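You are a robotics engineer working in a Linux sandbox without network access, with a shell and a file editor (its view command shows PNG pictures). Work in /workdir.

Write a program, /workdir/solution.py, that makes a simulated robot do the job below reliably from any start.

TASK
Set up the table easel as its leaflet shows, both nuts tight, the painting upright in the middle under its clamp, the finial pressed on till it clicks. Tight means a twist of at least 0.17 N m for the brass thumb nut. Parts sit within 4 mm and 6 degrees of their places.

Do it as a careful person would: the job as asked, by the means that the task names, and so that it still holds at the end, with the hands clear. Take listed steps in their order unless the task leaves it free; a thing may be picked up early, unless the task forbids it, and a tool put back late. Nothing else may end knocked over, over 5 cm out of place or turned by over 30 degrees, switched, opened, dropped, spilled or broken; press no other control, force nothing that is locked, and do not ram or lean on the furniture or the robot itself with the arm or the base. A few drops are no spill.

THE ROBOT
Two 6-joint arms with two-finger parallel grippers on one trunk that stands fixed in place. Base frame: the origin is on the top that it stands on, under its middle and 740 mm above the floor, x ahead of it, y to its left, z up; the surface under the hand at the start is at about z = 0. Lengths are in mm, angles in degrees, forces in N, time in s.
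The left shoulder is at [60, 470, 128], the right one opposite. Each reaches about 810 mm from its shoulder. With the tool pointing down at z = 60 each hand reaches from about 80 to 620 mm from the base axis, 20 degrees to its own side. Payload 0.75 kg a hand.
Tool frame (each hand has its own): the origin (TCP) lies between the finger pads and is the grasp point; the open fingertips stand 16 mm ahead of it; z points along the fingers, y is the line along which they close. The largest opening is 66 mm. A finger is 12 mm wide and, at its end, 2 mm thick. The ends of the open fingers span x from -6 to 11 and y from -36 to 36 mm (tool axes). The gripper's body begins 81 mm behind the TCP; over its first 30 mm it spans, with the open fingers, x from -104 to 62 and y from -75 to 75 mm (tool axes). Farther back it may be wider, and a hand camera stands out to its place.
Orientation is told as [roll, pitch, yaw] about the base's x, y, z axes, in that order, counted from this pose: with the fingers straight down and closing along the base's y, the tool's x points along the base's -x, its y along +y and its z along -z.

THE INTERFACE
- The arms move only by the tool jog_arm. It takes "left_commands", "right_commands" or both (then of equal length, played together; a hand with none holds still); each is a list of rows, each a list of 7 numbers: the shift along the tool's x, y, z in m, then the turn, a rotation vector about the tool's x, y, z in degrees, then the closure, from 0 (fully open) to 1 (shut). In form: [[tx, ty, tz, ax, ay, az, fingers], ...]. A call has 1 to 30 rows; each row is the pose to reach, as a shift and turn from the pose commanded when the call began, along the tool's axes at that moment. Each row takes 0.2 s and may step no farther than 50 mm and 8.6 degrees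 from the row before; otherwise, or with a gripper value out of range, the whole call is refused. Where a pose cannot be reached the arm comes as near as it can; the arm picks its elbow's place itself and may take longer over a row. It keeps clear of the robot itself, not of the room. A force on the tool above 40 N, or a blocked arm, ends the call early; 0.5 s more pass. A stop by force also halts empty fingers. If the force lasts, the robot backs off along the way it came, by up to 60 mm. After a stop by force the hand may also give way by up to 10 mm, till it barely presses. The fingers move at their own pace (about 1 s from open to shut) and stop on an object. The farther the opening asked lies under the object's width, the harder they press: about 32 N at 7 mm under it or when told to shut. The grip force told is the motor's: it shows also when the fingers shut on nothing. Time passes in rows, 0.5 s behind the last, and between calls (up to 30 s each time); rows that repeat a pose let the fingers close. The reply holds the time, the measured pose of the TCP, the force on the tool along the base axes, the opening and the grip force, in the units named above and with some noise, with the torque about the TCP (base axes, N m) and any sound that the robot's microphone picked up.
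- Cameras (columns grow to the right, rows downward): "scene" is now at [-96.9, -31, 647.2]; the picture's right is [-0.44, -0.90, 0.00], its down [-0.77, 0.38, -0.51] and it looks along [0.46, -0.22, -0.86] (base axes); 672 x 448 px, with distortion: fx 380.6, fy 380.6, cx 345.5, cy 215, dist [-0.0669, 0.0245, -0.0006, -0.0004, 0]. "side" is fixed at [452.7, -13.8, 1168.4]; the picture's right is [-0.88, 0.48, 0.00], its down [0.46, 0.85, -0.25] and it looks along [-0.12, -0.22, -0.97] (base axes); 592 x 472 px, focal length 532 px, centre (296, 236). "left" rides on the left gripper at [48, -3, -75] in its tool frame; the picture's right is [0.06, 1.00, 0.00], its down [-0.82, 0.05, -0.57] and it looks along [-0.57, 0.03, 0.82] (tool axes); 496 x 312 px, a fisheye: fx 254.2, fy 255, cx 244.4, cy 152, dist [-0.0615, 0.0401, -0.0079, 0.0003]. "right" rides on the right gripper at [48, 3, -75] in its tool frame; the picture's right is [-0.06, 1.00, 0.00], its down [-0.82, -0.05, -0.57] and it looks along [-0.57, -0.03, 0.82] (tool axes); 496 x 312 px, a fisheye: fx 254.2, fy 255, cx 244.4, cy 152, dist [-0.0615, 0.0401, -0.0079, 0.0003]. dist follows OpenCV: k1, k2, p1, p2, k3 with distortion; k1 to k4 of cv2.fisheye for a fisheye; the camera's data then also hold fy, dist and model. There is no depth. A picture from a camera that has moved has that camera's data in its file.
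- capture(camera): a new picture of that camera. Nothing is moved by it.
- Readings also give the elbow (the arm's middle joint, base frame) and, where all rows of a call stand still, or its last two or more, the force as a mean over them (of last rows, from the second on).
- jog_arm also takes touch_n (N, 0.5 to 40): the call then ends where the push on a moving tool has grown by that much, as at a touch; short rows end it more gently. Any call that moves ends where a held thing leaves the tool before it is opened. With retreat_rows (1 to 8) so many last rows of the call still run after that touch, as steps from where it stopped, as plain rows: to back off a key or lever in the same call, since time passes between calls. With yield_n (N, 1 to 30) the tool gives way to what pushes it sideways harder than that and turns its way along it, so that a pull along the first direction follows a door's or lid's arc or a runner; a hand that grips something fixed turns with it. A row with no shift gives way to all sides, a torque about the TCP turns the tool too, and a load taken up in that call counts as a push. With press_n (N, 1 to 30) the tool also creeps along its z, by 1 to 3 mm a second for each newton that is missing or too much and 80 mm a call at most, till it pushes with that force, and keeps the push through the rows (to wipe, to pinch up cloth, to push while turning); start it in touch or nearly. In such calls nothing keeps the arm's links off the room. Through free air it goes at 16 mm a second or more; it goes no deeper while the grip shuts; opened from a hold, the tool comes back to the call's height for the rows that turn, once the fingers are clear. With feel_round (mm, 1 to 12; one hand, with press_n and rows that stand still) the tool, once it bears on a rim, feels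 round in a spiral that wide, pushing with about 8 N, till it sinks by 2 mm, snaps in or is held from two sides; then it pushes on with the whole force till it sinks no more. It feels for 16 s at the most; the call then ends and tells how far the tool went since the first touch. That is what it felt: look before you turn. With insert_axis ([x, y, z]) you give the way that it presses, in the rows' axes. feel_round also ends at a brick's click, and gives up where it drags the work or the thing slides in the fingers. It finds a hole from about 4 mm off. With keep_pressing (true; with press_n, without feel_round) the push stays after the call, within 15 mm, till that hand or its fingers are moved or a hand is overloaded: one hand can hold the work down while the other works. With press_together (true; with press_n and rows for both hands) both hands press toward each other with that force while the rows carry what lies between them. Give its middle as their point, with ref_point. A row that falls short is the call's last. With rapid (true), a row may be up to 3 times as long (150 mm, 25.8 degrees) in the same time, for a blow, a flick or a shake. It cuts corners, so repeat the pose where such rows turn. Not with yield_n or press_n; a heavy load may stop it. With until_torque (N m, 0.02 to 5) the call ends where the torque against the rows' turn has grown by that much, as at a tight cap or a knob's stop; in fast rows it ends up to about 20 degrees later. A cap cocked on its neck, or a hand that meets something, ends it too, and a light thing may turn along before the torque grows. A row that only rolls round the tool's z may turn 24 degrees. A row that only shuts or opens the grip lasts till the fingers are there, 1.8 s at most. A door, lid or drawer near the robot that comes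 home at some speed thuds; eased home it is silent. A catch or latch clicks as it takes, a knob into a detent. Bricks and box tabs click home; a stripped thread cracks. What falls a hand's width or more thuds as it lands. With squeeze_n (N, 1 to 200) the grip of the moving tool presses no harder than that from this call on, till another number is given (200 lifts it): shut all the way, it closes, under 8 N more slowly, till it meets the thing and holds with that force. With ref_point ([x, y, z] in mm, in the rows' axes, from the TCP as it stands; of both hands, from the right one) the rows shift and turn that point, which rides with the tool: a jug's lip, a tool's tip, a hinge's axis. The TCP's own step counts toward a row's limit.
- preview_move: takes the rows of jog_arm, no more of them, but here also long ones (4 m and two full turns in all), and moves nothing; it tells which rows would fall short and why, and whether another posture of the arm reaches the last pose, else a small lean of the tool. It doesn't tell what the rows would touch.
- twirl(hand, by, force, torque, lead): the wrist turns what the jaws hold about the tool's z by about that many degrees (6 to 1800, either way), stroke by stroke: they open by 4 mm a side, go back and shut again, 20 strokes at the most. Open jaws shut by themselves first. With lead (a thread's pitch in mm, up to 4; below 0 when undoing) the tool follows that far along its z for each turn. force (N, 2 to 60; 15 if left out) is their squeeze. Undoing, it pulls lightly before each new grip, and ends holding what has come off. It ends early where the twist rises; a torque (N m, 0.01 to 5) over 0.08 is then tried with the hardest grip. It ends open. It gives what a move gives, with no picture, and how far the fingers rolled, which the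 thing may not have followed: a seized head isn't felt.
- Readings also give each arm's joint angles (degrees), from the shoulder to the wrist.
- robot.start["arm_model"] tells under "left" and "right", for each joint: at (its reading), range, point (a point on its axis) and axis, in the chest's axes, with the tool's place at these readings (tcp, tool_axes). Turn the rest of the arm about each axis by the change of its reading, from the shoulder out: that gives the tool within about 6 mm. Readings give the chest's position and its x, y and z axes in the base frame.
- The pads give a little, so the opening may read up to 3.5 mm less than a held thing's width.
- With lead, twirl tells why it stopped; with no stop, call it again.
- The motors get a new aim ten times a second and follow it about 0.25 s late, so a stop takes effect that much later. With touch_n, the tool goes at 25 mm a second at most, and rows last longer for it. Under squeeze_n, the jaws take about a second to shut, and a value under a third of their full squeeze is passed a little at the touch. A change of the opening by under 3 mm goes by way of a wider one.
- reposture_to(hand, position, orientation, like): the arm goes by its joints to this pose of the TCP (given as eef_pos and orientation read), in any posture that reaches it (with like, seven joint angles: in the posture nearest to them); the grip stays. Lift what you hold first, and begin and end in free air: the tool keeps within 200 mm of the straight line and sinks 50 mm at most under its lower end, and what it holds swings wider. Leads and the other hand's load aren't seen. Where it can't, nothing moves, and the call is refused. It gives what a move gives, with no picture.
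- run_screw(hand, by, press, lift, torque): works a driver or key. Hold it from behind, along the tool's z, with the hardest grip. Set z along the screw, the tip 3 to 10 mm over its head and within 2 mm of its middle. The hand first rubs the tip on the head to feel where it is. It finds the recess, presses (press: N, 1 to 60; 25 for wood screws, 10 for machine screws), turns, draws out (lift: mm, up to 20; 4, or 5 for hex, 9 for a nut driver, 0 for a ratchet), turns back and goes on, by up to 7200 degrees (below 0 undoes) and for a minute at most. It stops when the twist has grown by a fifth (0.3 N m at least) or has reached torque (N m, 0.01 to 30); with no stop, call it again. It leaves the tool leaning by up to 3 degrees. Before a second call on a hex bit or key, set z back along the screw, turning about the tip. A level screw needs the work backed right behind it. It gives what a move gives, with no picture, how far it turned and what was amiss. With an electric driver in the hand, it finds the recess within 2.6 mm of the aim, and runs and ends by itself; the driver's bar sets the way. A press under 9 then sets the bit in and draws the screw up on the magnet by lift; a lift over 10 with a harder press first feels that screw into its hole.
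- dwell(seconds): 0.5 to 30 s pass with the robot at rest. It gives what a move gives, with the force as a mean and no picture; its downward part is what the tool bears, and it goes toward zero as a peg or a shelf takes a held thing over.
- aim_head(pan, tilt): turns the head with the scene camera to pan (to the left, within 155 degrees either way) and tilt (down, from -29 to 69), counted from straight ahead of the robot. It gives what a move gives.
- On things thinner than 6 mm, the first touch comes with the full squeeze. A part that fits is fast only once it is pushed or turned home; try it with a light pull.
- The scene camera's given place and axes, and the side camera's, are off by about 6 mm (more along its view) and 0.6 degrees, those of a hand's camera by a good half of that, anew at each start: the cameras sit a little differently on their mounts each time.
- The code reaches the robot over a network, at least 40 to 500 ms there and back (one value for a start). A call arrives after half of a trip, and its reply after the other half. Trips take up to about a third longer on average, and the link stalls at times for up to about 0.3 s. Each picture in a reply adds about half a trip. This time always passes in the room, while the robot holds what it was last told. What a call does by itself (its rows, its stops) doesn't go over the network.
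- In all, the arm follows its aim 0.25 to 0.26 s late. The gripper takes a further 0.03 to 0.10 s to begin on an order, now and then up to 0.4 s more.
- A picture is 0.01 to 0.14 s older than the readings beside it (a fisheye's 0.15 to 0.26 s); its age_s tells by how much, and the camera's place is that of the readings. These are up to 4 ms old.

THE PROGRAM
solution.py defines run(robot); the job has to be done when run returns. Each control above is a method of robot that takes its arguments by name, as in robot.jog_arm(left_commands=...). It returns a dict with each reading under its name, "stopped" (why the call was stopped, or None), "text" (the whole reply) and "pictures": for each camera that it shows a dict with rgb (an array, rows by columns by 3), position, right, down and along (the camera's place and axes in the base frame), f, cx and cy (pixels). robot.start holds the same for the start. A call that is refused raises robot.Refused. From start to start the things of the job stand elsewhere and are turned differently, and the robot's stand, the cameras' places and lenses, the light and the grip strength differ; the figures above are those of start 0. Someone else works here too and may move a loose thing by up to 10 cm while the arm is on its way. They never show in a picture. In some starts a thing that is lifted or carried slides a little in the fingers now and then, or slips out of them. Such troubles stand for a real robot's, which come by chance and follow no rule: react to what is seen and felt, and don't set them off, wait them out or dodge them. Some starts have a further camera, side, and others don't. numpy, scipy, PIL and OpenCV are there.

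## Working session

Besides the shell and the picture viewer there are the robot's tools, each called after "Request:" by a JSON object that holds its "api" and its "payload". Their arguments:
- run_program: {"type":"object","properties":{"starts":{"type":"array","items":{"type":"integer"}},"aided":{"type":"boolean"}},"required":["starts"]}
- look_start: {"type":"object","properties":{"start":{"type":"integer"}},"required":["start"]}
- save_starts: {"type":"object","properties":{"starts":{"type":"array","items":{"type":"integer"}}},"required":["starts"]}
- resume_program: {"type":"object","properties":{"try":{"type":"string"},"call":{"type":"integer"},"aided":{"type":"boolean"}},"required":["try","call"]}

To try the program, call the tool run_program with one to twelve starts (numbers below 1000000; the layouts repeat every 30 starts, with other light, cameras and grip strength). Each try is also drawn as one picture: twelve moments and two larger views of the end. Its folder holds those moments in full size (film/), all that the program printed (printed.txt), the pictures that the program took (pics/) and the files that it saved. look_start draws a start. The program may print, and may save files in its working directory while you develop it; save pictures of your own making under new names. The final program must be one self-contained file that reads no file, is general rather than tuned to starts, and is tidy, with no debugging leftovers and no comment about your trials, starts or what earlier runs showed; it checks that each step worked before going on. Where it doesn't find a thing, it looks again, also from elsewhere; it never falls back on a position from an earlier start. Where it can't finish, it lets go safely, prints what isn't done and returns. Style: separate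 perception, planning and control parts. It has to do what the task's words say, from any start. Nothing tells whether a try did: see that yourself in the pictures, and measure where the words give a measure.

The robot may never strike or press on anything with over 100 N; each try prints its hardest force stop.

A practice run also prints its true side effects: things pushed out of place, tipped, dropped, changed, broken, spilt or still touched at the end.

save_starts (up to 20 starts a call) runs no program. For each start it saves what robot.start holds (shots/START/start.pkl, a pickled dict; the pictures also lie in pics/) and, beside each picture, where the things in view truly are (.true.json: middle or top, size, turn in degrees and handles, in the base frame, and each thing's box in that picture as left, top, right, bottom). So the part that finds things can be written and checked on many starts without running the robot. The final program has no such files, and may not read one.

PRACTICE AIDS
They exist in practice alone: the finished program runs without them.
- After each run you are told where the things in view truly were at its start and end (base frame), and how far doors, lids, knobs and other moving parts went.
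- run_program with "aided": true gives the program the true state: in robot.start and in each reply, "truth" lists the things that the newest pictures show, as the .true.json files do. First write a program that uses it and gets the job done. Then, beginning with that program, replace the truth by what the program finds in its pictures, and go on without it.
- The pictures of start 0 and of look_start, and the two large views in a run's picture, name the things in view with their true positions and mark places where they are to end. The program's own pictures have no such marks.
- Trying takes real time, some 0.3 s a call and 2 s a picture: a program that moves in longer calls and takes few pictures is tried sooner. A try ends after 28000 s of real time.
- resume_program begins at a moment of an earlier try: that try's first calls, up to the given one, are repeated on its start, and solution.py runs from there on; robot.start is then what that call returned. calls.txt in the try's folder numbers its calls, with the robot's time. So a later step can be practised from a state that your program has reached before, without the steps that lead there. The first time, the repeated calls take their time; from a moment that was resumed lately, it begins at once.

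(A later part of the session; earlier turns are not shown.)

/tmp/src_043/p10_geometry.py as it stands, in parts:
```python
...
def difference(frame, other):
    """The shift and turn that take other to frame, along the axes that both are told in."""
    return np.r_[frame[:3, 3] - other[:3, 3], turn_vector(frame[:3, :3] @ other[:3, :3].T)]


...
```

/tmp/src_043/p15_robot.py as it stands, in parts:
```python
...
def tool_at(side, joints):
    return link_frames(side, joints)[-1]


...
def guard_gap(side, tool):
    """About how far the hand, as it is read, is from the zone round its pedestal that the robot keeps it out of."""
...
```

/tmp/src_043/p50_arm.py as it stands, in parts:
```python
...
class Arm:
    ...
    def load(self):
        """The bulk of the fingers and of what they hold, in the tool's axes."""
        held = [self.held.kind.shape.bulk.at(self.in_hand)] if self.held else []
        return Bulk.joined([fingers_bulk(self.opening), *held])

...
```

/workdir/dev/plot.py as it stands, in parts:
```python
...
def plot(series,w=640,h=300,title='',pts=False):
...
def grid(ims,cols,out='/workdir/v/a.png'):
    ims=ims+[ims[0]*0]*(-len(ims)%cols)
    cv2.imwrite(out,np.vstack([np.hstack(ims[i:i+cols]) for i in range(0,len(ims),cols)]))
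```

Request:
{"api": "run_program", "payload": {"starts": [1,2]}}

```text
start 1: the program ran to its end; ended at 117 s after 1503 calls; force stops 0; side effects: none; picture: runs/046_start1/film.png
truly, at the start (base frame, mm): easel base middle [242.0, -230.0, 28.0], turned -90.0 degrees; easel post middle [336.0, -410.0, 84.0], turned -84.0 degrees; square collar middle [392.0, -129.0, 11.0], turned -105.0 degrees; easel post middle [390.0, -405.0, 84.0], turned -84.0 degrees; square collar middle [375.0, -31.0, 11.0], turned -89.0 degrees; canvas ledge middle [181.0, 13.0, 8.0], turned -99.0 degrees; head rail middle [308.0, 8.0, 7.0], turned -89.0 degrees; easel mast middle [445.0, -399.0, 106.0], turned -84.0 degrees; tulip painting middle [454.0, -27.0, 83.0], turned -107.0 degrees; canvas clamp middle [376.0, 73.0, 10.0], turned -113.0 degrees; water dipper middle [398.0, -504.0, 19.0], turned -84.0 degrees; short round brush middle [241.0, -420.0, 70.0], turned -84.0 degrees; short round brush middle [286.0, -415.0, 70.0], turned -84.0 degrees; brass thumb nut middle [294.0, -526.0, 7.0], turned -27.0 degrees; brass thumb nut middle [175.0, -471.0, 7.0], turned 9.0 degrees; wooden finial middle [348.0, -482.0, 11.0], turned 0.0 degrees
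truly, at the end (base frame, mm): easel base middle [242.0, -230.0, 28.0], turned -90.0 degrees; easel post middle [336.0, -410.0, 84.0], turned -84.0 degrees; square collar middle [392.0, -129.0, 11.0], turned -105.0 degrees; easel post middle [390.0, -405.0, 84.0], turned -84.0 degrees; square collar middle [375.0, -31.0, 11.0], turned -89.0 degrees; canvas ledge middle [181.0, 13.0, 8.0], turned -99.0 degrees; head rail middle [308.0, 8.0, 7.0], turned -89.0 degrees; easel mast middle [445.0, -399.0, 106.0], turned -84.0 degrees; tulip painting middle [454.0, -27.0, 83.0], turned -107.0 degrees; canvas clamp middle [376.0, 73.0, 10.0], turned -113.0 degrees; water dipper middle [398.0, -504.0, 19.0], turned -84.0 degrees; short round brush middle [241.0, -420.0, 70.0], turned -84.0 degrees; short round brush middle [286.0, -415.0, 70.0], turned -84.0 degrees; brass thumb nut middle [294.0, -526.0, 7.0], turned -27.0 degrees; brass thumb nut middle [175.0, -471.0, 7.0], turned 9.0 degrees; wooden finial middle [348.0, -482.0, 11.0], turned 0.0 degrees

start 2: the program ran to its end; ended at 295 s after 1503 calls; force stops 0; side effects: none; picture: runs/046_start2/film.png
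truly, at the start (base frame, mm): easel base middle [261.0, -224.0, 28.0], turned -84.0 degrees; easel post middle [338.0, -398.0, 84.0], turned -89.0 degrees; square collar middle [351.0, -59.0, 11.0], turned -111.0 degrees; easel post middle [393.0, -397.0, 84.0], turned -89.0 degrees; square collar middle [303.0, -51.0, 11.0], turned -103.0 degrees; canvas ledge middle [162.0, 0.0, 8.0], turned -109.0 degrees; head rail middle [275.0, 50.0, 7.0], turned -83.0 degrees; easel mast middle [448.0, -395.0, 106.0], turned -89.0 degrees; tulip painting middle [453.0, -41.0, 83.0], turned -78.0 degrees; canvas clamp middle [363.0, 103.0, 10.0], turned -79.0 degrees; water dipper middle [496.0, -494.0, 19.0], turned -119.0 degrees; short round brush middle [243.0, -400.0, 70.0], turned -89.0 degrees; short round brush middle [288.0, -399.0, 70.0], turned -89.0 degrees; brass thumb nut middle [216.0, -469.0, 7.0], turned -22.0 degrees; brass thumb nut middle [279.0, -510.0, 7.0], turned 2.0 degrees; wooden finial middle [386.0, -476.0, 11.0], turned 21.0 degrees
truly, at the end (base frame, mm): easel base middle [261.0, -224.0, 28.0], turned -84.0 degrees; easel post middle [338.0, -398.0, 84.0], turned -89.0 degrees; square collar middle [351.0, -59.0, 11.0], turned -111.0 degrees; easel post middle [393.0, -397.0, 84.0], turned -89.0 degrees; square collar middle [303.0, -51.0, 11.0], turned -103.0 degrees; canvas ledge middle [162.0, 0.0, 8.0], turned -109.0 degrees; head rail middle [275.0, 50.0, 7.0], turned -83.0 degrees; easel mast middle [448.0, -395.0, 106.0], turned -89.0 degrees; tulip painting middle [453.0, -41.0, 83.0], turned -78.0 degrees; canvas clamp middle [363.0, 103.0, 10.0], turned -79.0 degrees; water dipper middle [496.0, -494.0, 19.0], turned -119.0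 degrees; short round brush middle [243.0, -400.0, 70.0], turned -89.0 degrees; short round brush middle [288.0, -399.0, 70.0], turned -89.0 degrees; brass thumb nut middle [216.0, -469.0, 7.0], turned -22.0 degrees; brass thumb nut middle [279.0, -510.0, 7.0], turned 2.0 degrees; wooden finial middle [386.0, -476.0, 11.0], turned 21.0 degrees
```

```bash
cd /workdir && cat > /tmp/q.py <<'EOF'
import sys; sys.path.insert(0,'/workdir/dev')
from lib import *
import matplotlib; matplotlib.use('Agg')
EOF
python3 /tmp/q.py 2>&1 | tail -1; cat dev/plot.py | head -20; cat > /tmp/q.py <<'EOF'
import sys; sys.path.insert(0,'/workdir/dev')
from lib import *
D=sum((pickle.load(open(f'/workdir/runs/046_start{s}/guard.pkl','rb')) for s in (1,2)),[])
print(collections.Counter((d['why'],min(d['row'],1) if d['row']<99 else 99) for d in D))
H=[d for d in D if 'body' in d['why'] and d['row']>0]
g=np.array([guard_gap('right',d['T']) for d in H])
print(np.percentile(g,[1,10,50,90,99]).round(1), collections.Counter(d['short'] for d in H).most_common(8))
for op in (66,41.5,25,8):
    m=np.array([d['op']==op for d in H]); print(op,np.percentile(g[m],[1,10,50,90,99]).round(1))
for d,x in sorted(zip(H,g),key=lambda p:-p[1])[:400:16]: print('gap %.0f'%x,{k:round(d[k]) for k in ('b','z','yaw','tilt','op','R','short')})
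EOF
python3 /tmp/q.py
```

```text
ModuleNotFoundError: No module named 'matplotlib'
import numpy as np,cv2
COL=[(0,0,255),(0,150,0),(255,0,0),(0,160,220),(200,0,200),(160,160,0),(0,0,0)]
def plot(series,w=640,h=300,title='',pts=False):
    im=np.full((h,w,3),255,np.uint8)
    X=np.concatenate([np.asarray(s[0],float) for s in series]);Y=np.concatenate([np.asarray(s[1],float) for s in series])
    x0,x1,y0,y1=X.min(),X.max()+1e-9,Y.min(),Y.max()+1e-9
    f=lambda x,y:(int(50+(x-x0)/(x1-x0)*(w-60)),int(h-20-(y-y0)/(y1-y0)*(h-40)))
    for y in np.linspace(y0,y1,6): cv2.line(im,f(x0,y),f(x1,y),(220,220,220)); cv2.putText(im,'%.2f'%y,(0,f(x0,y)[1]),0,0.4,(0,0,0))
    for x in np.linspace(x0,x1,6): cv2.putText(im,'%.1f'%x,(f(x,y0)[0]-15,h-4),0,0.4,(0,0,0))
    for i,s in enumerate(series):
        P=[f(x,y) for x,y in zip(*s[:2])]
        if not pts: cv2.polylines(im,[np.array(P)],False,COL[i%7],1,cv2.LINE_AA)
        for p in P: cv2.circle(im,p,2,COL[i%7],-1)
    cv2.putText(im,title,(60,14),0,0.5,(0,0,0)); return im
def grid(ims,cols,out='/workdir/v/a.png'):
    ims=ims+[ims[0]*0]*(-len(ims)%cols)
    cv2.imwrite(out,np.vstack([np.hstack(ims[i:i+cols]) for i in range(0,len(ims),cols)]))
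Counter({("the arm would meet the robot's body", 1): 2408, ('ok', 99): 480, ('joint 5 at its end (1 is at the shoulder)', -1): 54, ('joint 6 at its end (1 is at the shoulder)', -1): 32, ("the arm would meet the robot's body", 0): 6})
[-26.2 -12.7   0.9  12.2  20.3] [(5.0, 603), (4.0, 598), (6.0, 591), (3.0, 306), (7.0, 303), (8.0, 7)]
66 [-20.9  -3.4   2.9  13.7  20.2]
41.5 [-22.8 -10.    1.2  12.   20.4]
25 [-24.3 -15.6  -0.9  10.7  18.6]
8 [-29.3 -17.9  -2.2  11.   17.5]
gap 33 {'b': 25, 'z': 19, 'yaw': -16, 'tilt': -15, 'op': 42, 'R': 196, 'short': 6}
gap 21 {'b': 48, 'z': 77, 'yaw': 0, 'tilt': 50, 'op': 8, 'R': 135, 'short': 5}
gap 19 {'b': 77, 'z': 26, 'yaw': 20, 'tilt': 42, 'op': 66, 'R': 129, 'short': 7}
gap 18 {'b': 35, 'z': 79, 'yaw': -5, 'tilt': 37, 'op': 25, 'R': 136, 'short': 6}
gap 17 {'b': 58, 'z': 57, 'yaw': -3, 'tilt': 47, 'op': 42, 'R': 133, 'short': 3}
gap 16 {'b': 72, 'z': 15, 'yaw': 0, 'tilt': 2, 'op': 42, 'R': 149, 'short': 7}
gap 16 {'b': 25, 'z': 42, 'yaw': 7, 'tilt': 42, 'op': 66, 'R': 136, 'short': 6}
gap 15 {'b': -27, 'z': 40, 'yaw': -18, 'tilt': 43, 'op': 42, 'R': 142, 'short': 4}
gap 15 {'b': 51, 'z': 66, 'yaw': -36, 'tilt': 55, 'op': 66, 'R': 152, 'short': 6}
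gap 15 {'b': 53, 'z': 39, 'yaw': 17, 'tilt': 44, 'op': 66, 'R': 130, 'short': 4}
gap 14 {'b': 38, 'z': 93, 'yaw': 5, 'tilt': 48, 'op': 42, 'R': 129, 'short': 7}
gap 14 {'b': -6, 'z': 47, 'yaw': -10, 'tilt': 36, 'op': 42, 'R': 136, 'short': 6}
gap 13 {'b': 34, 'z': 39, 'yaw': -109, 'tilt': -15, 'op': 66, 'R': 176, 'short': 6}
gap 13 {'b': 64, 'z': 45, 'yaw': -120, 'tilt': 13, 'op': 66, 'R': 176, 'short': 6}
gap 13 {'b': 27, 'z': 36, 'yaw': 18, 'tilt': 42, 'op': 66, 'R': 140, 'short': 6}
gap 12 {'b': 75, 'z': 22, 'yaw': -153, 'tilt': -18, 'op': 42, 'R': 134, 'short': 4}
gap 12 {'b': 11, 'z': 81, 'yaw': -9, 'tilt': 28, 'op': 8, 'R': 129, 'short': 3}
gap 11 {'b': -15, 'z': 67, 'yaw': 146, 'tilt': 15, 'op': 66, 'R': 162, 'short': 4}
gap 11 {'b': 54, 'z': 49, 'yaw': 5, 'tilt': 23, 'op': 8, 'R': 129, 'short': 3}
gap 11 {'b': 32, 'z': 50, 'yaw': 10, 'tilt': 27, 'op': 25, 'R': 136, 'short': 6}
gap 10 {'b': 10, 'z': 46, 'yaw': -11, 'tilt': 30, 'op': 8, 'R': 129, 'short': 7}
gap 10 {'b': 69, 'z': 39, 'yaw': 9, 'tilt': 28, 'op': 42, 'R': 121, 'short': 7}
gap 10 {'b': 57, 'z': 31, 'yaw': -12, 'tilt': 45, 'op': 42, 'R': 132, 'short': 6}
gap 9 {'b': 2, 'z': 33, 'yaw': -5, 'tilt': 33, 'op': 42, 'R': 126, 'short': 4}
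gap 9 {'b': 64, 'z': 25, 'yaw': 21, 'tilt': 32, 'op': 66, 'R': 124, 'short': 6}
```

```bash
cd /workdir && cat > /tmp/q.py <<'EOF'
import sys; sys.path.insert(0,'/workdir/dev')
from lib import *
from plot import *
D=sum((pickle.load(open(f'/workdir/runs/046_start{s}/guard.pkl','rb')) for s in (1,2)),[])
H=[d for d in D if 'body' in d['why'] and d['row']>0]
A={k:np.array([d[k] for d in H]) for k in ('b','z','yaw','tilt','op','R')}
ims=[]
def P(x,m,split,title):
    ims.append(plot([(A[x][m&s],A['R'][m&s]) for s in split if (m&s).any()],w=520,h=300,title=title,pts=True))
ops=[A['op']==o for o in (66,41.5,25,8)]
y0=abs(A['yaw'])<14
for lo,hi in ((0,12),(18,30),(33,46)): P('z',y0&(A['tilt']>lo)&(A['tilt']<hi),ops,f'R vs z tilt {lo}-{hi}')
for lo,hi in ((0,12),(18,30),(33,46)): P('b',y0&(A['z']<50)&(A['tilt']>lo)&(A['tilt']<hi),ops,f'R vs b tilt {lo}-{hi}')
for lo,hi in ((-30,-10),(-5,12),(25,46)): P('yaw',(A['z']<50)&(A['tilt']>lo)&(A['tilt']<hi),ops,f'R vs yaw tilt {lo}-{hi}')
grid(ims,3)
EOF
python3 /tmp/q.py
```

```text
(no output)
```

View /workdir/v/a.png

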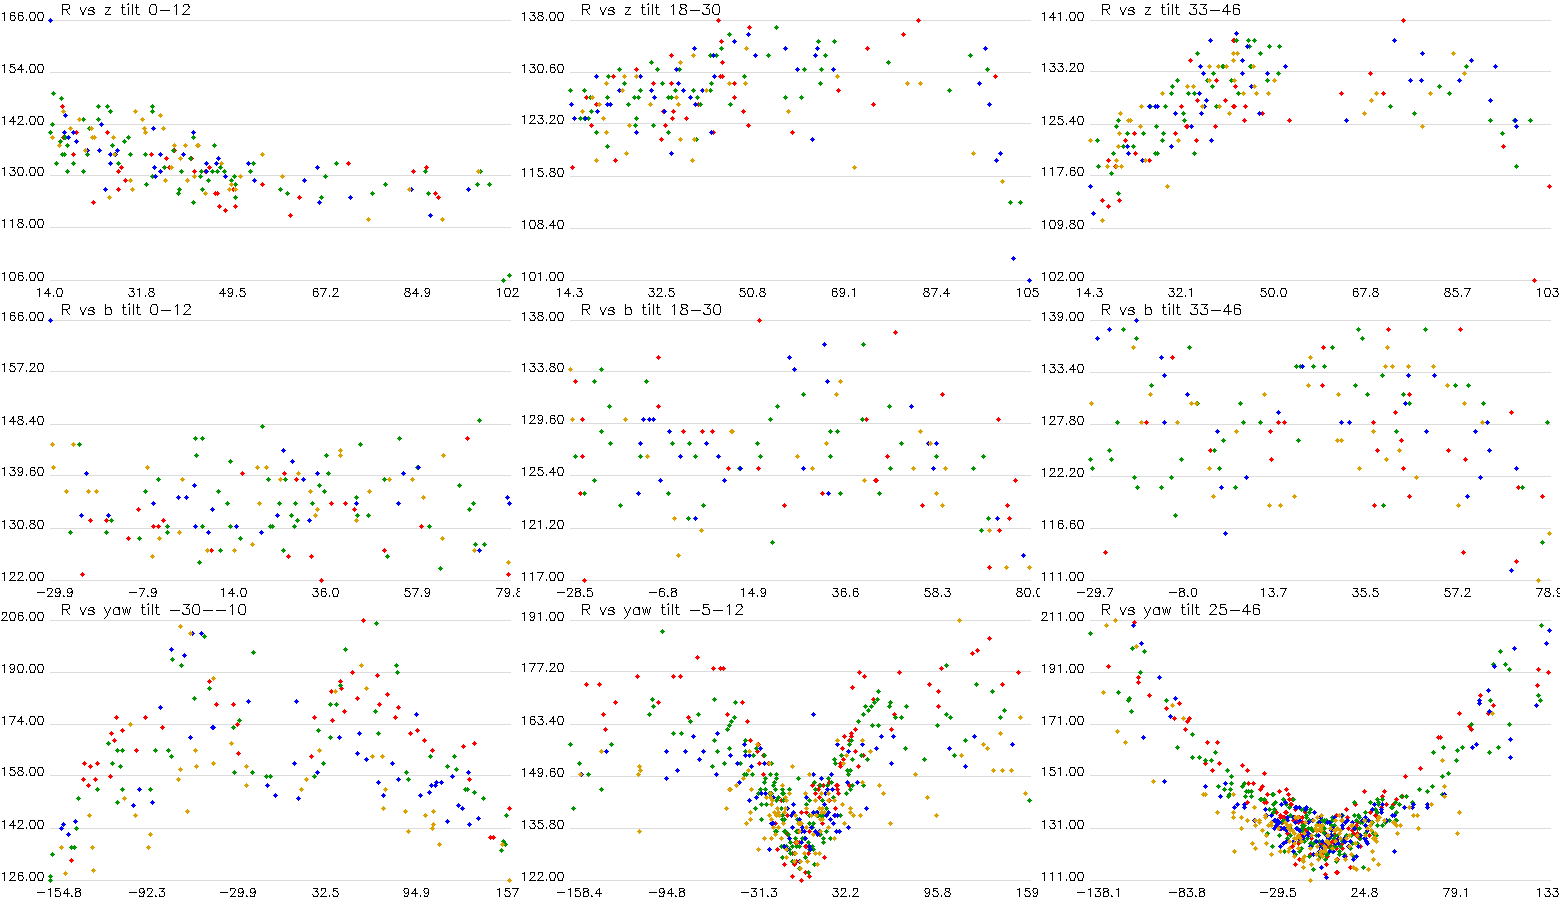

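```bash
cd /workdir && cat > dev/t_guard.py <<'EOF'
import sys; sys.path.insert(0,'/workdir/dev')
from lib import *
D=sum((pickle.load(open(f'/workdir/runs/046_start{s}/guard.pkl','rb')) for s in (1,2)),[])
H=[d for d in D if 'body' in d['why'] and d['row']>0]; K=[d for d in D if d['why']=='ok']
T=np.array([d['T'] for d in H+K]); OP=np.array([d['op'] for d in H+K]); hit=np.arange(len(T))<len(H)
def gap(p,nf,nb,nz,full=False):
    B=p[:4*(nf+nb)].reshape(-1,4); Zs=p[4*(nf+nb):].reshape(nz,6)
    P=np.broadcast_to(B[:,:3],(len(T),len(B),3)).copy(); P[:,:nf,1]+=OP[:,None]/2
    P=np.concatenate([P,P*(1,-1,1)],axis=1); r=np.r_[B[:,3],B[:,3]]
    c=np.einsum('tij,tbj->tbi',T[:,:3,:3],P)+T[:,None,:3,3]-[60,-470,0]
    g=[]
    for cx,cz,hx,hy,hz,rad in Zs:
        q=np.abs(c-[cx,0,cz])-[hx,hy,hz]
        g.append(np.linalg.norm(np.maximum(q,0),axis=2)+np.minimum(q.max(axis=2),0)-rad-r)
    g=np.concatenate(g,axis=1)
    return g if full else g.min(axis=1)
def res(p,p0,*n):
    g=gap(p,*n); return np.r_[np.where(hit,g,np.minimum(g,0)),(p-p0)/60]
if __name__=='__main__':
  rng=np.random.default_rng(int(sys.argv[1]))
  F=[[2,3,5,10],[2,10,-25,20],[0,20,-55,25]]; Bd=[[-5,50,-110,35],[-70,5,-115,30],[40,0,-85,25],[0,20,-150,35]]
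  for nf,nb,zs in ((2,3,[[0,60,50,40,20,50]]),(3,3,[[0,60,50,40,20,50]]),(3,4,[[0,60,50,40,20,50],[0,5,70,70,5,20]]),(3,4,[[0,60,50,40,20,50],[0,128,10,20,10,30]])):
    best=None; n=(nf,nb,len(zs)); p0=np.r_[np.ravel(F[:nf]),np.ravel(Bd[:nb]),np.ravel(zs)].astype(float)
    for k in range(4):
        s=(p0 if best is None or k%2 else best.x)+rng.normal(size=len(p0))*6*(k>0)
        r=least_squares(res,s,args=(p0,*n),loss='soft_l1',f_scale=2,max_nfev=40)
        if best is None or r.cost<best.cost: best=r
    g=gap(best.x,*n); print(n,'rms %.1f'%g[hit].std(),np.percentile(g[hit],[0,1,10,90,99,100]).round(1),'okmin %.1f'%g[~hit].min(),list(best.x.round().astype(int).tolist()),flush=True)
EOF
(python3 dev/t_guard.py 0 > /tmp/g0 & python3 dev/t_guard.py 1 > /tmp/g1; wait); cat /tmp/g0 /tmp/g1
```

```text
(2, 3, 1) rms 3.8 [-15.3  -8.7  -3.5   5.4  11.7  19.1] okmin -24.3 [8, 5, 10, 13, -2, 8, -31, 32, 3, 90, -116, 31, -6, 0, -128, 83, 57, 58, -31, -22, -6, 54, 44, 27, -10, 67]
(3, 3, 1) rms 3.6 [-18.8  -7.5  -2.8   4.9  12.2  18.8] okmin -26.8 [18, 6, 17, -6, -3, 6, -25, 23, 24, 24, -41, 5, 2, 98, -115, 15, -8, -4, -116, 64, 43, 0, -168, 68, -6, 54, 44, 27, -3, 72]
(3, 4, 2) rms 3.7 [-14.6  -7.9  -3.4   4.9  11.7  17.4] okmin -19.3 [4, 4, 4, 38, -49, -252, 113, 1, -3, 7, -28, 51, 40, -45, -38, 19, -7, 8, -120, 98, 40, 0, -86, 24, 0, 20, -150, 35, 129, -27, 178, 248, -293, 296, -16, 53, 54, 26, -13, 47]
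(3, 4, 2) rms 3.5 [-18.2  -7.6  -2.8   4.8  12.1  18.9] okmin -27.2 [16, 6, 14, 2, -4, 5, -28, 29, 23, 24, -40, 10, 3, 94, -118, 24, -8, -4, -120, 71, 74, 8, -132, 27, 8, 20, -155, 36, -9, 55, 48, 27, -4, 67, -14, 143, 11, 0, 14, 24]
(2, 3, 1) rms 3.9 [-14.8  -8.7  -3.4   5.4  12.3  21.5] okmin -25.4 [11, 5, 11, 11, -2, 8, -31, 32, 3, 92, -115, 28, -7, 0, -128, 83, 53, 56, -36, -16, -6, 55, 44, 27, -8, 65]
(3, 3, 1) rms 3.5 [-18.1  -7.7  -2.8   4.8  12.   18.7] okmin -27.1 [16, 6, 14, 7, -4, 5, -27, 34, 23, 24, -39, 14, 3, 95, -117, 29, -7, -1, -118, 77, 90, 22, -107, 0, -6, 55, 44, 27, -4, 63]
(3, 4, 2) rms 3.3 [-18.1  -6.8  -2.9   4.5  10.8  19.9] okmin -25.6 [7, 4, 7, 16, -21, 22, -33, 14, 17, 20, -41, 20, 4, 94, -117, 28, -39, 0, -140, 71, 54, 5, -140, 49, 1, 21, -147, 32, -5, 55, 45, 28, -6, 63, -39, -33, 33, 100, -34, 71]
(3, 4, 2) rms 3.5 [-18.1  -7.6  -2.8   4.8  12.   18.8] okmin -27.1 [16, 6, 14, -5, -4, 5, -27, 22, 23, 24, -40, 4, 3, 94, -118, 18, -11, 6, -117, 60, 51, 0, -140, 42, 5, 32, -145, 33, -8, 55, 47, 27, -4, 74, -10, 138, 10, 5, 21, 25]
```

```bash
cd /workdir && cat > /tmp/g2.py <<'EOF'
import sys; sys.path.insert(0,'/workdir/dev')
from t_guard import *
from plot import *
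p=np.array([16, 6, 14, 7, -4, 5, -27, 34, 23, 24, -39, 14, 3, 95, -117, 29, -7, -1, -118, 77, 90, 22, -107, 0, -6, 55, 44, 27, -4, 63],float)
G=gap(p,3,3,1,True)[hit]; g=G.min(axis=1); w=G.argmin(axis=1)%6
print(collections.Counter(w.tolist()))
A={k:np.array([d[k] for d in H]) for k in ('b','z','yaw','tilt','op','R','short')}
ims=[plot([(A[k][w==i],g[w==i]) for i in range(6) if (w==i).any()],w=520,h=300,title=k,pts=True) for k in ('b','z','yaw','tilt','R','short')]
grid(ims,3)
EOF
python3 /tmp/g2.py
```

```text
Counter({0: 910, 1: 662, 2: 596, 4: 123, 3: 107, 5: 10})
```

View /workdir/v/a.png

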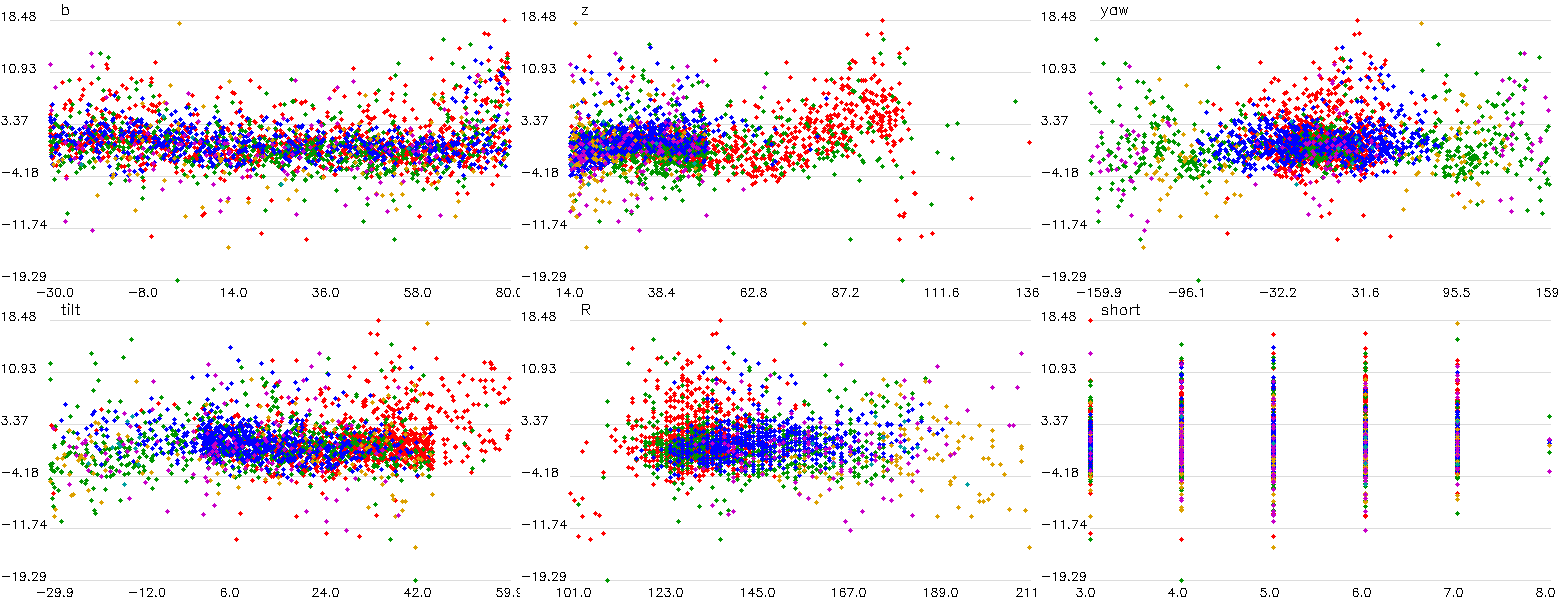

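```bash
cd /workdir && cat > /tmp/g3.py <<'EOF'
import sys; sys.path.insert(0,'/workdir/dev')
from t_guard import *
from t_guard import T,OP,hit
def gap(p,nf,nb,full=False):
    B=p[:4*(nf+nb)].reshape(-1,4); cx,hx,hy,rad,top,edge,z0,taper=p[4*(nf+nb):]
    P=np.broadcast_to(B[:,:3],(len(T),len(B),3)).copy(); P[:,:nf,1]+=OP[:,None]/2
    P=np.concatenate([P,P*(1,-1,1)],axis=1); r=np.r_[B[:,3],B[:,3]]
    c=np.einsum('tij,tbj->tbi',T[:,:3,:3],P)+T[:,None,:3,3]-[60,-470,0]
    side=np.linalg.norm(np.maximum(np.abs(c[...,:2]-[cx,0])-[hx,hy],0),axis=2)-rad
    up=c[...,2]-top; down=np.maximum(z0-c[...,2],0)*taper/100
    v=np.maximum(up,0)+down
    g=np.hypot(np.maximum(side,0),v)+np.minimum(np.maximum(side,up),0)*(v==0)-r
    return g if full else g.min(axis=1)
def res(p,p0,*n):
    g=gap(p,*n); return np.r_[np.where(hit,g,np.minimum(g,0)),(p-p0)/60]
rng=np.random.default_rng(int(sys.argv[1]))
F=[[8,3,14,25],[-4,8,-27,45],[20,22,-40,28],[-2,3,14,25]]; Bd=[[3,75,-110,40],[-7,0,-118,80],[60,10,-85,28],[-90,20,-115,35]]
for nf,nb in ((3,2),(4,4)):
    best=None; n=(nf,nb); p0=np.r_[np.ravel(F[:nf]),np.ravel(Bd[:nb]),[0,40,25,50,65,0,45,100]].astype(float)
    for k in range(6):
        s=(p0 if best is None or k%2 else best.x)+rng.normal(size=len(p0))*5*(k>0)
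        r=least_squares(res,s,args=(p0,*n),loss='soft_l1',f_scale=2,max_nfev=40)
        if best is None or r.cost<best.cost: best=r
    g=gap(best.x,*n); print(n,'rms %.1f'%g[hit].std(),np.percentile(g[hit],[0,1,10,90,99,100]).round(1),'okmin %.1f'%g[~hit].min(),list(best.x.round().astype(int).tolist()),flush=True)
EOF
(python3 /tmp/g3.py 0 > /tmp/g0 & python3 /tmp/g3.py 1 > /tmp/g1; wait); cat /tmp/g0 /tmp/g1
```

```text
(3, 2) rms 2.9 [-12.7  -5.6  -2.4   2.8  11.   32.4] okmin -2.9 [5, 1, 12, 13, -3, 6, -29, 28, 21, 21, -47, 13, -1, 57, -93, 32, -10, 0, -108, 66, -10, 45, 24, 70, 80, 0, 54, 29]
(4, 4) rms 0.1 [-2.2 -0.  -0.   0.   0.   2.5] okmin -0.0 [27, 21, 23, 0, -18, 7, -78, 6, 24, 78, -55, 0, -57, 39, 29, 0, -7, 77, -98, 0, -54, 1, -102, 4, 81, -53, -56, 0, -75, 4, -134, 20, 4, 41, 27, 68, 114, 0, 248, 0]
(3, 2) rms 2.9 [-12.7  -5.8  -2.4   2.9  10.4  34. ] okmin -3.0 [5, 1, 13, 6, -3, 6, -31, 23, 21, 21, -48, 8, -1, 54, -93, 27, -10, 0, -107, 59, -5, 40, 24, 76, 84, -1, 72, 11]
(4, 4) rms 0.0 [-0. -0. -0.  0.  0.  0.] okmin -0.0 [14, 22, 13, 0, -14, 7, -60, 0, 34, 39, -65, 0, -52, 67, 99, 0, 0, 69, -96, 0, -75, 33, -88, 0, 75, 23, -76, 0, -54, 28, -141, 0, -11, 63, 35, 92, 129, 4, 476, 0]
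```

```bash
cd /workdir && cat > /tmp/g3.py <<'EOF'
import sys; sys.path.insert(0,'/workdir/dev')
from t_guard import *
from t_guard import T,OP,hit
def gap(p,nf,nb,full=False):
    B=p[:4*(nf+nb)].reshape(-1,4); hx,hy,rad,top,z0,taper=p[4*(nf+nb):]
    P=np.broadcast_to(B[:,:3],(len(T),len(B),3)).copy(); P[:,:nf,1]+=OP[:,None]/2
    P=np.concatenate([P,P*(1,-1,1)],axis=1); r=np.r_[B[:,3],B[:,3]]
    c=np.einsum('tij,tbj->tbi',T[:,:3,:3],P)+T[:,None,:3,3]-[60,-470,0]
    side=np.linalg.norm(np.maximum(np.abs(c[...,:2])-[hx,hy],0),axis=2)-rad+np.maximum(z0-c[...,2],0)*taper/100
    up=c[...,2]-top
    g=np.hypot(np.maximum(side,0),np.maximum(up,0))+np.minimum(np.maximum(side,up),0)-r
    return g if full else g.min(axis=1)
def res(p,p0,*n):
    g=gap(p,*n); return np.r_[np.where(hit,g,np.minimum(g,0)),(p-p0)/40]
rng=np.random.default_rng(int(sys.argv[1]))
F=[[5,1,12,13],[-3,6,-29,28],[21,21,-47,13]]; Bd=[[-1,57,-93,32],[-10,0,-108,66],[60,10,-85,18],[-90,20,-115,25]]
for nf,nb in ((3,2),(3,4)):
    best=None; n=(nf,nb); p0=np.r_[np.ravel(F[:nf]),np.ravel(Bd[:nb]),[36,24,70,80,40,30]].astype(float)
    for k in range(6):
        s=(p0 if best is None or k%2 else best.x)+rng.normal(size=len(p0))*5*(k>0)
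        r=least_squares(res,s,args=(p0,*n),loss='soft_l1',f_scale=2,max_nfev=40)
        if best is None or r.cost<best.cost: best=r
    g=gap(best.x,*n); print(n,'rms %.1f'%g[hit].std(),np.percentile(g[hit],[0,1,10,90,99,100]).round(1),'okmin %.1f'%g[~hit].min(),list(best.x.round().astype(int).tolist()),flush=True)
for i in np.argsort(-g*hit)[:60:5]: d=H[i]; print('gap %.0f'%g[i],{k:round(d[k]) for k in ('b','z','yaw','tilt','op','R','short')})
EOF
(python3 /tmp/g3.py 0 > /tmp/g0 & python3 /tmp/g3.py 1 > /tmp/g1; wait); cat /tmp/g0; head -2 /tmp/g1
```

```text
(3, 2) rms 3.0 [-13.1  -5.9  -2.4   2.9  11.4  30.6] okmin -3.4 [4, 1, 10, 17, -2, 7, -27, 31, 22, 22, -46, 16, 0, 59, -94, 36, -10, 0, -107, 70, 35, 24, 65, 78, 35, 44]
(3, 4) rms 2.9 [-13.4  -5.2  -2.4   2.7  11.3  30.8] okmin -3.1 [4, 1, 11, 17, -2, 7, -26, 30, 21, 21, -46, 16, -2, 56, -96, 38, -25, 21, -60, 24, 46, 0, -84, 25, -93, 0, -114, 35, 36, 24, 66, 78, 34, 49]
gap 31 {'b': 28, 'z': 132, 'yaw': 99, 'tilt': 36, 'op': 66, 'R': 110, 'short': 4}
gap 14 {'b': -18, 'z': 33, 'yaw': 131, 'tilt': 12, 'op': 66, 'R': 186, 'short': 4}
gap 13 {'b': 79, 'z': 27, 'yaw': 15, 'tilt': 24, 'op': 42, 'R': 126, 'short': 4}
gap 12 {'b': 80, 'z': 16, 'yaw': 42, 'tilt': 41, 'op': 42, 'R': 134, 'short': 4}
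gap 12 {'b': 77, 'z': 18, 'yaw': 12, 'tilt': 37, 'op': 66, 'R': 120, 'short': 6}
gap 11 {'b': 77, 'z': 26, 'yaw': 20, 'tilt': 42, 'op': 66, 'R': 129, 'short': 7}
gap 11 {'b': 78, 'z': 89, 'yaw': 16, 'tilt': 14, 'op': 66, 'R': 129, 'short': 7}
gap 10 {'b': 73, 'z': 37, 'yaw': 35, 'tilt': 11, 'op': 42, 'R': 146, 'short': 4}
gap 10 {'b': 74, 'z': 36, 'yaw': 17, 'tilt': 32, 'op': 66, 'R': 129, 'short': 7}
gap 9 {'b': 29, 'z': 43, 'yaw': 126, 'tilt': 20, 'op': 42, 'R': 181, 'short': 7}
gap 9 {'b': 3, 'z': 41, 'yaw': -160, 'tilt': 12, 'op': 8, 'R': 173, 'short': 7}
gap 8 {'b': 73, 'z': 23, 'yaw': -20, 'tilt': -15, 'op': 25, 'R': 181, 'short': 7}
(3, 2) rms 3.0 [-12.5  -5.8  -2.4   2.9  11.3  30.5] okmin -3.4 [4, 1, 10, 18, -2, 6, -26, 32, 22, 22, -46, 17, -1, 59, -95, 37, -10, 0, -109, 71, 35, 24, 65, 78, 35, 45]
(3, 4) rms 2.9 [-16.9  -5.4  -2.4   2.7  11.4  30.8] okmin -3.2 [4, 1, 11, 17, -2, 7, -26, 31, 22, 21, -46, 16, -2, 56, -96, 39, -13, 0, -79, 51, 50, 0, -82, 22, -98, 23, -110, 13, 35, 24, 66, 78, 34, 49]
```

```bash
cd /workdir && cat > /tmp/q.py <<'EOF'
import sys; sys.path.insert(0,'/workdir/dev')
from lib import *
for r,n0 in ((121,474),(124,536),(124,577),(125,503),(129,628),(133,472)):
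    J=pickle.load(open(f'/workdir/runs/043_start{r}/jogs.pkl','rb'))
    print(r)
    for j in J:
        if n0-8<=j['n']<=n0 and j['n']>n0-5:
            t=tool_at(j['side'],j['reading']); a=j['aim']
            print('  ',j['n'],j['side'],'read',t[:3,3].round(),'aim-read',difference(a,t)[:3].round(),'F',j['F'][:3].round(),'q',j['reading'].round()[1:3],'trim',j['trim'][:,1:3].round(1).tolist())
EOF
python3 /tmp/q.py; grep -B7 "didn't get down" runs/043_start121/log.txt | cut -c1-150
```

```text
121
   470 right read [437. -63. 194.] aim-read [-2.  1. 19.] F [2. 2. 1.] q [32. 51.] trim [[-0.6, -0.1], [0.3, 0.2]]
   473 right read [437. -61. 163.] aim-read [-2.  1. 19.] F [5. 3. 2.] q [32. 58.] trim [[-0.3, -0.2], [0.3, 0.0]]
   474 right read [439. -61. 183.] aim-read [-1.  2. 16.] F [-3. -5. -2.] q [33. 51.] trim [[-0.1, -0.1], [0.4, 0.1]]
124
   532 right read [493. -56. 187.] aim-read [-1.  2. 15.] F [-4. -4. -3.] q [34. 52.] trim [[-0.4, -0.4], [0.5, 0.2]]
   535 right read [491. -53. 170.] aim-read [ 1. -1. 16.] F [4. 4. 2.] q [33. 57.] trim [[-0.4, -0.4], [0.5, -0.0]]
   536 right read [494. -54. 188.] aim-read [ 0. -1. 16.] F [-4. -4. -3.] q [35. 51.] trim [[-0.3, -0.4], [0.6, 0.1]]
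124
   573 right read [398. 108.  23.] aim-read [ 1.  5. 21.] F [3. 4. 0.] q [56. 43.] trim [[0.1, -0.7], [0.6, -0.3]]
   574 right read [397. 109.  26.] aim-read [ 1.  5. 24.] F [4. 5. 1.] q [56. 43.] trim [[0.1, -0.7], [0.6, -0.4]]
   575 right read [395. 107.  21.] aim-read [ 2.  5. 22.] F [-1. -2. -1.] q [56. 44.] trim [[0.1, -0.7], [0.6, -0.4]]
   576 right read [397. 110.  31.] aim-read [ 1.  3. 14.] F [-5. -7. -0.] q [56. 42.] trim [[0.1, -0.7], [0.6, -0.7]]
   577 right read [395. 109.  58.] aim-read [ 3.  5. 29.] F [ 3.  5. -1.] q [54. 41.] trim [[0.1, -0.5], [0.6, -0.6]]
125
   499 right read [446. -60. 186.] aim-read [-3. -0. 24.] F [6. 6. 2.] q [39. 40.] trim [[-0.3, 0.2], [0.2, 0.3]]
   502 right read [445. -60. 162.] aim-read [-1. -0. 19.] F [-2. -2. -2.] q [37. 48.] trim [[-0.3, 0.2], [0.2, 0.3]]
   503 right read [446. -60. 184.] aim-read [-0.  0. 13.] F [-1. -2. -0.] q [39. 40.] trim [[-0.0, 0.2], [0.2, 0.3]]
129
   624 right read [496. -20. 187.] aim-read [ 1. -1. 16.] F [-5. -5. -2.] q [41. 40.] trim [[-0.3, -0.2], [0.3, 0.3]]
   627 right read [499. -22. 167.] aim-read [-1. -2. 22.] F [ 1.  1. -0.] q [39. 48.] trim [[-0.3, -0.2], [0.1, 0.4]]
   628 right read [498. -21. 190.] aim-read [-1. -1. 16.] F [1. 0. 0.] q [41. 39.] trim [[-0.1, -0.2], [0.2, 0.5]]
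133
   468 right read [437. -82. 188.] aim-read [ 0.  1. 12.] F [2. 1. 2.] q [30. 56.] trim [[-0.0, -0.2], [0.3, 0.0]]
   471 right read [438. -83. 166.] aim-read [ 1.  1. 16.] F [4. 4. 1.] q [28. 63.] trim [[-0.1, -0.2], [0.3, -0.0]]
   472 right read [439. -84. 189.] aim-read [-1.  2. 14.] F [-3. -4. -3.] q [29. 56.] trim [[0.1, -0.2], [0.3, -0.3]]
[467 828s] STEP 9 painting
[467 828s]  work painting [438. -19.   8.] right cost 2.43 tilt -12 w 14 open 32.0 
[469 832s]    fit painting 0.86/159 [-0.4 -0.6  0.2  0.   0.1  0.1]
[469 832s]   confirm painting True colour 0.00 [438. -19.] -106
[469 832s]  work painting [438. -19.   8.] right cost 1.46 tilt -12 w 14 open 32.0 
[471 835s]    fit painting 0.80/149 [ 0.5 -0.4  0.1 -0.   0.  -0.1]
[471 835s]   confirm painting True colour 0.00 [437. -19.] -106
[474 838s] SETBACK the fingers didn't get down to the painting
```

```bash
cd /workdir && awk '/STEP 5 /,/STEP 6 /' runs/043_start124/log.txt | sed 's/  */ /g; s/\[ /[/g; s/ \]/]/g; s/-0\. /0 /g; s/\. / /g' | grep -v "fit base" | cut -c1-110 | head -75
```

```text
[212 366s] STEP 5 head rail
[212 366s] work head rail [323 15 -0.] right cost 1.49 tilt 0 w 26.6 open 44.6 
[214 370s] fit head rail 0.91/164 [0.4 -0.9 0.1 0 0 0.]
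[214 370s] confirm head rail True colour 0.97 [324 15.] 79
[214 370s] work head rail [324 15 -0.] right cost 0.63 tilt 0 w 26.6 open 44.6 
[216 372s] fit head rail 0.93/172 [-0.3 0.2 0.5 0 0 0.1]
[216 372s] confirm head rail True colour 0.92 [324 15.] 80
[220 377s] picked 25.6 q [62 47 55 0 77 -18.]
[224 384s] fit head rail 0.85/141 [-0.2 0.1 -1 0.5 0.6 -0.]
[224 384s] fit head rail 0.86/141 [0.1 0 -1.5 0.2 0.3 -0.]
[224 384s] fit post 0.93/27 [0 0 0 0.4 0 -0.5]
[224 384s] fit post 0.76/75 [0.2 0.1 0 -0.2 0.4 0.]
[225 387s] brought; release 0.0 q [38 11 80 6 97 -60.]
[228 392s] push -4.0 -> [0.4 -1.1 -0.6] F [-1 0 2.]
[229 396s] rub -> [0.2 -0.4 2.1] F [4 3 3.]
[230 398s] push -4.0 -> [0.5 0.4 -4.] F [1 0 0.]
[231 399s] push -6.5 -> [1.8 0.2 -4.2] F [1 0 1.]
[232 399s] fit head rail 0.87/148 [0.9 0.1 -0.6 0.5 -5.4 0.1]
[232 399s] fit head rail 0.90/152 [1.6 -0.2 -0.4 -0.3 -6.5 0.2]
[233 401s] push 4.0 -> [0.7 -0.1 6.7] F [-3 -2 -2.]
[234 401s] fit head rail 0.87/148 [0.9 0 -0.6 0.2 -5.4 -0.]
[234 401s] fit head rail 0.90/153 [0.4 -0.1 -0.8 -0.3 -0.5 -0.]
[234 401s] fit post 0.64/9 [0 0 0 0 0 0.]
[234 401s] fit post 0.00/0 [0 0 0 0 0 0.]
[237 407s] push -4.0 -> [1.6 0 0.3] F [2 1 3.]
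[238 411s] rub -> [-0.4 -0.3 1.4] F [4 4 1.]
[239 412s] push -4.0 -> [-0.8 1.1 -2.9] F [-2 -2 -1.]
[240 414s] push -6.5 -> [0.9 0.1 -3.5] F [-2 -2 -1.]
[241 414s] fit head rail 0.48/83 [0.2 -0.3 0.1 -0.2 0.6 1.8]
[241 414s] fit head rail 0.82/144 [1.9 -0.1 -0.4 -0.2 -8.8 0.5]
[241 414s] SLIPPED [-0.3 0 1.2 0 -14.2 -0.5]
[242 416s] push 4.0 -> [0.6 0.1 5.4] F [-1 -1 -0.]
[243 416s] fit head rail 0.83/146 [0 -0.1 0 -0.3 0 -0.]
[243 416s] fit head rail 0.83/146 [0 -0.1 -0.1 -0.3 0 -0.]
[243 416s] fit post 0.00/0 [0 0 0 0 0 0.]
[243 416s] fit post 0.00/0 [0 0 0 0 0 0.]
[250 426s] push -4.0 -> [1.1 -0.1 -0.5] F [0 0 2.]
[251 430s] rub -> [0 1 0.8] F [-1 -1 -2.]
[252 431s] push -4.0 -> [0.9 -0.2 -4.4] F [0 0 -1.]
[253 433s] push -6.5 -> [0.3 -0.5 -6.] F [1 1 2.]
[254 433s] fit head rail 0.81/154 [1 0.1 0.9 0.1 -7 0.3]
[254 433s] fit head rail 0.86/162 [0.7 0.3 1.7 0.5 -6.6 0.2]
[255 435s] push 4.0 -> [0.5 0.6 3.6] F [-2 -3 -1.]
[256 435s] fit head rail 0.76/143 [1.5 -0.1 0.2 -0.3 -7.1 0.2]
[256 435s] fit head rail 0.82/155 [-0.1 0.1 0.3 0.3 0 0.]
[256 435s] fit post 0.00/0 [0 0 0 0 0 0.]
[256 435s] fit post 0.00/0 [0 0 0 0 0 0.]
[259 440s] push -4.0 -> [1.8 -0.2 -4.1] F [-3 -2 -2.]
[260 442s] push -6.5 -> [0.1 0.2 -10.2] F [-1 -2 -1.]
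[261 442s] fit head rail 0.81/153 [1.5 -0.1 0.2 -0.1 -6.8 0.4]
[261 442s] fit head rail 0.78/145 [-0.1 -0.1 -1 -0.2 -1.4 0.1]
[264 447s] push -4.0 -> [-1.7 1.3 1.2] F [1 1 4.]
[265 452s] rub -> [0.5 -0.1 0.8] F [1 1 -2.]
[266 453s] push -4.0 -> [-0.6 1 -3.2] F [-2 -2 -2.]
[267 455s] push -6.5 -> [-0.8 0.2 -2.8] F [3 3 2.]
[268 455s] fit head rail 0.84/147 [0.4 0 0.4 -0.2 -2.5 0.2]
[268 455s] fit head rail 0.84/147 [-1.1 0.1 0.6 0 4.4 -0.2]
[269 457s] push 4.0 -> [1.1 0.1 6.] F [-3 -3 -2.]
[270 457s] fit head rail 0.87/154 [0.5 0 0.4 -0.2 -2.5 0.2]
[270 457s] fit head rail 0.86/152 [0 0 0.2 0 0.1 -0.]
[270 457s] fit post 0.00/0 [0 0 0 0 0 0.]
[270 457s] fit post 0.00/0 [0 0 0 0 0 0.]
[274 464s] push -4.0 -> [-2.6 0.3 0.7] F [0 0 2.]
[275 468s] rub -> [0.3 -0.7 1.] F [3 3 1.]
[276 470s] push -4.0 -> [-0.2 0.7 -3.] F [3 2 1.]
[277 471s] push -6.5 -> [-0.6 -0.1 -3.7] F [3 4 5.]
[278 471s] fit head rail 0.85/149 [-0.6 -0.1 0.5 -0.6 2.9 0.]
[278 471s] fit head rail 0.85/148 [-1.2 0 0.7 -0.3 5.7 -0.2]
[279 473s] push 4.0 -> [0.3 0.5 6.5] F [-4 -4 -2.]
[280 473s] fit head rail 0.85/148 [-0.6 -0.1 0.4 -0.6 3 0.]
[280 473s] fit head rail 0.83/145 [-0.2 0 0.4 -0.2 0.4 -0.]
[280 473s] fit post 0.00/0 [0 0 0 0 0 0.]
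[280 473s] fit post 0.00/0 [0 0 0 0 0 0.]
[282 477s] push -4.0 -> [-1.5 1.4 -0.8] F [0 0 2.]
[283 482s] rub -> [-1.7 -0.3 0.2] F [0 0 -2.]
```

```bash
cd /workdir && cat > dev/ls.sh <<'EOF'
#!/bin/bash
# ls.sh RUN FROMCALL TOCALL [exclude regex]
awk -v a=$2 -v b=$3 '{n=substr($1,2)+0} n>=a&&n<=b' /workdir/runs/$1*/log.txt | sed 's/  */ /g; s/\[ /[/g; s/ \]/]/g; s/-0\. /0 /g; s/\. / /g; s/-\?0\.\]/0]/; s/ [0-9]*s\]/]/' | grep -vE "${4:-fit base}" | cut -c1-${5:-110}
EOF
chmod +x dev/ls.sh; dev/ls.sh 043_start129 700 742; echo ...; dev/ls.sh 043_start129 850 875
```

```text
[702] fit finial 0.74/25 [1.1 -1.1 -0.1 0 0 0]
[702] confirm finial True colour 1.00 [433 -470] 0
[702] work finial [433 -470 0] right cost 2.6 tilt 15 w 22 open 40.0 
[704] fit finial 0.00/0 [0 0 0 0 0 0]
[704] confirm finial False colour 0.00 [433 -470] 0
[704] SETBACK the finial isn't where it was seen
[706] fit rack 0.93/101 [0.4 0.4 0.2 0 0 -0.4]
[706] confirm rack True colour 0.88 [284 -397.] -94
[706] fit dipper 0.88/130 [1.3 0.5 0 0 0 0]
[706] confirm dipper True colour 0.67 [462 -408.] 0
[706] find finial 1.69 [341 -476 0] 0 up [0 0 1.]
[706] find finial 1.61 [351 -476 11.] -90 up [0 1 0]
[706] work finial [341 -476 0] right cost 3.27 tilt -15 w 22 open 40.0 
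[708] fit finial 0.86/42 [-0.4 0.1 0.1 0 0 0]
[708] confirm finial True colour 1.00 [341 -476.] 0
[708] work finial [341 -476 0] right cost 2.56 tilt -15 w 22 open 40.0 
[710] fit finial 0.71/34 [-0.1 -0.2 0.2 0 0 0]
[710] confirm finial True colour 1.00 [341 -476.] 0
[718] picked 20.9 q [9 3 131 -19 52 119.]
[723] fit finial 0.58/21 [-0.1 0 0.3 0.5 0 0]
[723] fit finial 0.86/32 [0.4 2 2.5 3.4 -0.5 0]
[723] SLIPPED [0.7 0.1 -2.7 -0.1 3.4 0]
[723] fit mast 0.62/45 [0.2 0.4 0 -0.4 0.1 -0.4]
[724] brought; release 0.0 q [27 11 64 17 100 -34.]
[728] push -4.0 -> [2.6 1.3 3.2] F [1 0 5.]
[729] push 4.0 -> [2.2 1.2 5.3] F [-4 -2 -4.]
[730] fit finial 0.84/31 [0.1 0.1 0.1 0.8 -0.2 0]
[730] fit finial 0.86/30 [0.1 0.5 0.3 2.2 -0.3 0]
[730] fit mast 0.66/31 [-0.2 -0.1 0 0.1 -0.1 -0.1]
[732] push -4.0 -> [2.8 1.7 3.2] F [3 0 6.]
[733] push 4.0 -> [1.1 1.4 5.4] F [-3 -2 -2.]
[734] fit finial 0.84/31 [0.1 0.2 0.1 0.8 -0.1 0]
[734] fit finial 0.83/29 [0 0.4 0.1 2 -0.2 0]
[734] fit mast 0.72/33 [0.1 0.1 0 -0.1 0 -0.1]
[737] push -4.0 -> [2.3 1 3.1] F [3 1 7.]
[738] push 4.0 -> [0.6 -0.6 5.4] F [-2 0 -3.]
[739] fit finial 0.89/33 [0 0.1 0.1 0.6 -0.1 0]
[739] fit finial 0.89/31 [0 0.3 0.1 1.9 -0.2 0]
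[739] fit mast 0.64/29 [-0.2 -0.1 0 0 -0.1 -0.1]
[741] push -4.0 -> [2.4 1.7 3.3] F [3 2 7.]
[742] push 4.0 -> [0.8 1.2 5.9] F [-4 -2 -4.]
...
[850] fit finial 0.69/25 [-0.1 -0.2 0.3 0.4 -0.1 0]
[850] fit finial 0.67/24 [-0.1 0.7 0.6 1.8 -0.2 0]
[850] fit mast 0.58/26 [0.3 0.1 -0.2 -0.1 0.3 0]
[852] push -4.0 -> [2.1 1.7 2.6] F [2 -1 10]
[853] push 4.0 -> [-1.9 -0.1 3.] F [-2 -1 2.]
[854] fit finial 0.68/25 [0 -0.2 0.3 0.6 -0.1 0]
[854] fit finial 0.74/26 [0 0.9 0.5 1.8 -0.2 0]
[854] fit mast 0.73/33 [0 0.2 0 -0.2 0 0]
[854] SETBACK the finial doesn't go in
[858] fit finial 0.65/24 [0 -0.1 0.4 0.6 -0.1 0]
[858] fit finial 0.71/25 [0.1 1.2 0.9 2.1 -0.2 0]
[858] fit mast 0.75/46 [0 0 0 -0.2 -0.2 0.1]
[859] brought; release 0.0 q [27 13 63 19 102 -41.]
[862] push -4.0 -> [1.5 -0.3 2.7] F [3 1 9.]
[863] push 4.0 -> [-0.7 -0.7 2.9] F [-3 -2 -1.]
[864] fit finial 0.51/19 [0 -0.2 0.4 0.6 -0.1 0]
[864] fit finial 0.60/21 [0.1 0.9 0.8 1.7 -0.2 0]
[864] fit mast 0.64/30 [0.2 0.2 -0.1 -0.1 0.1 0]
[867] push -4.0 -> [4 1.7 2.8] F [3 0 10]
[868] push 4.0 -> [-0.9 0.1 3.2] F [-5 -2 -4.]
[869] fit finial 0.59/22 [-0.1 -0.3 0.4 0.5 -0.1 0]
[869] fit finial 0.69/24 [0.2 1 0.7 1.7 -0.3 0]
[869] fit mast 0.52/26 [0.3 0 -0.2 -0.1 0.2 0.1]
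[872] push -4.0 -> [2.4 0.8 2.7] F [2 -1 7.]
[873] push 4.0 -> [-0.6 -0.4 3.2] F [-5 -2 -2.]
[874] fit finial 0.54/20 [-0.1 -0.2 0.4 0.6 -0.1 0]
[874] fit finial 0.60/21 [0.1 1 0.7 1.9 -0.2 0]
[874] fit mast 0.59/29 [0.2 0 -0.1 0 0.1 0]
```

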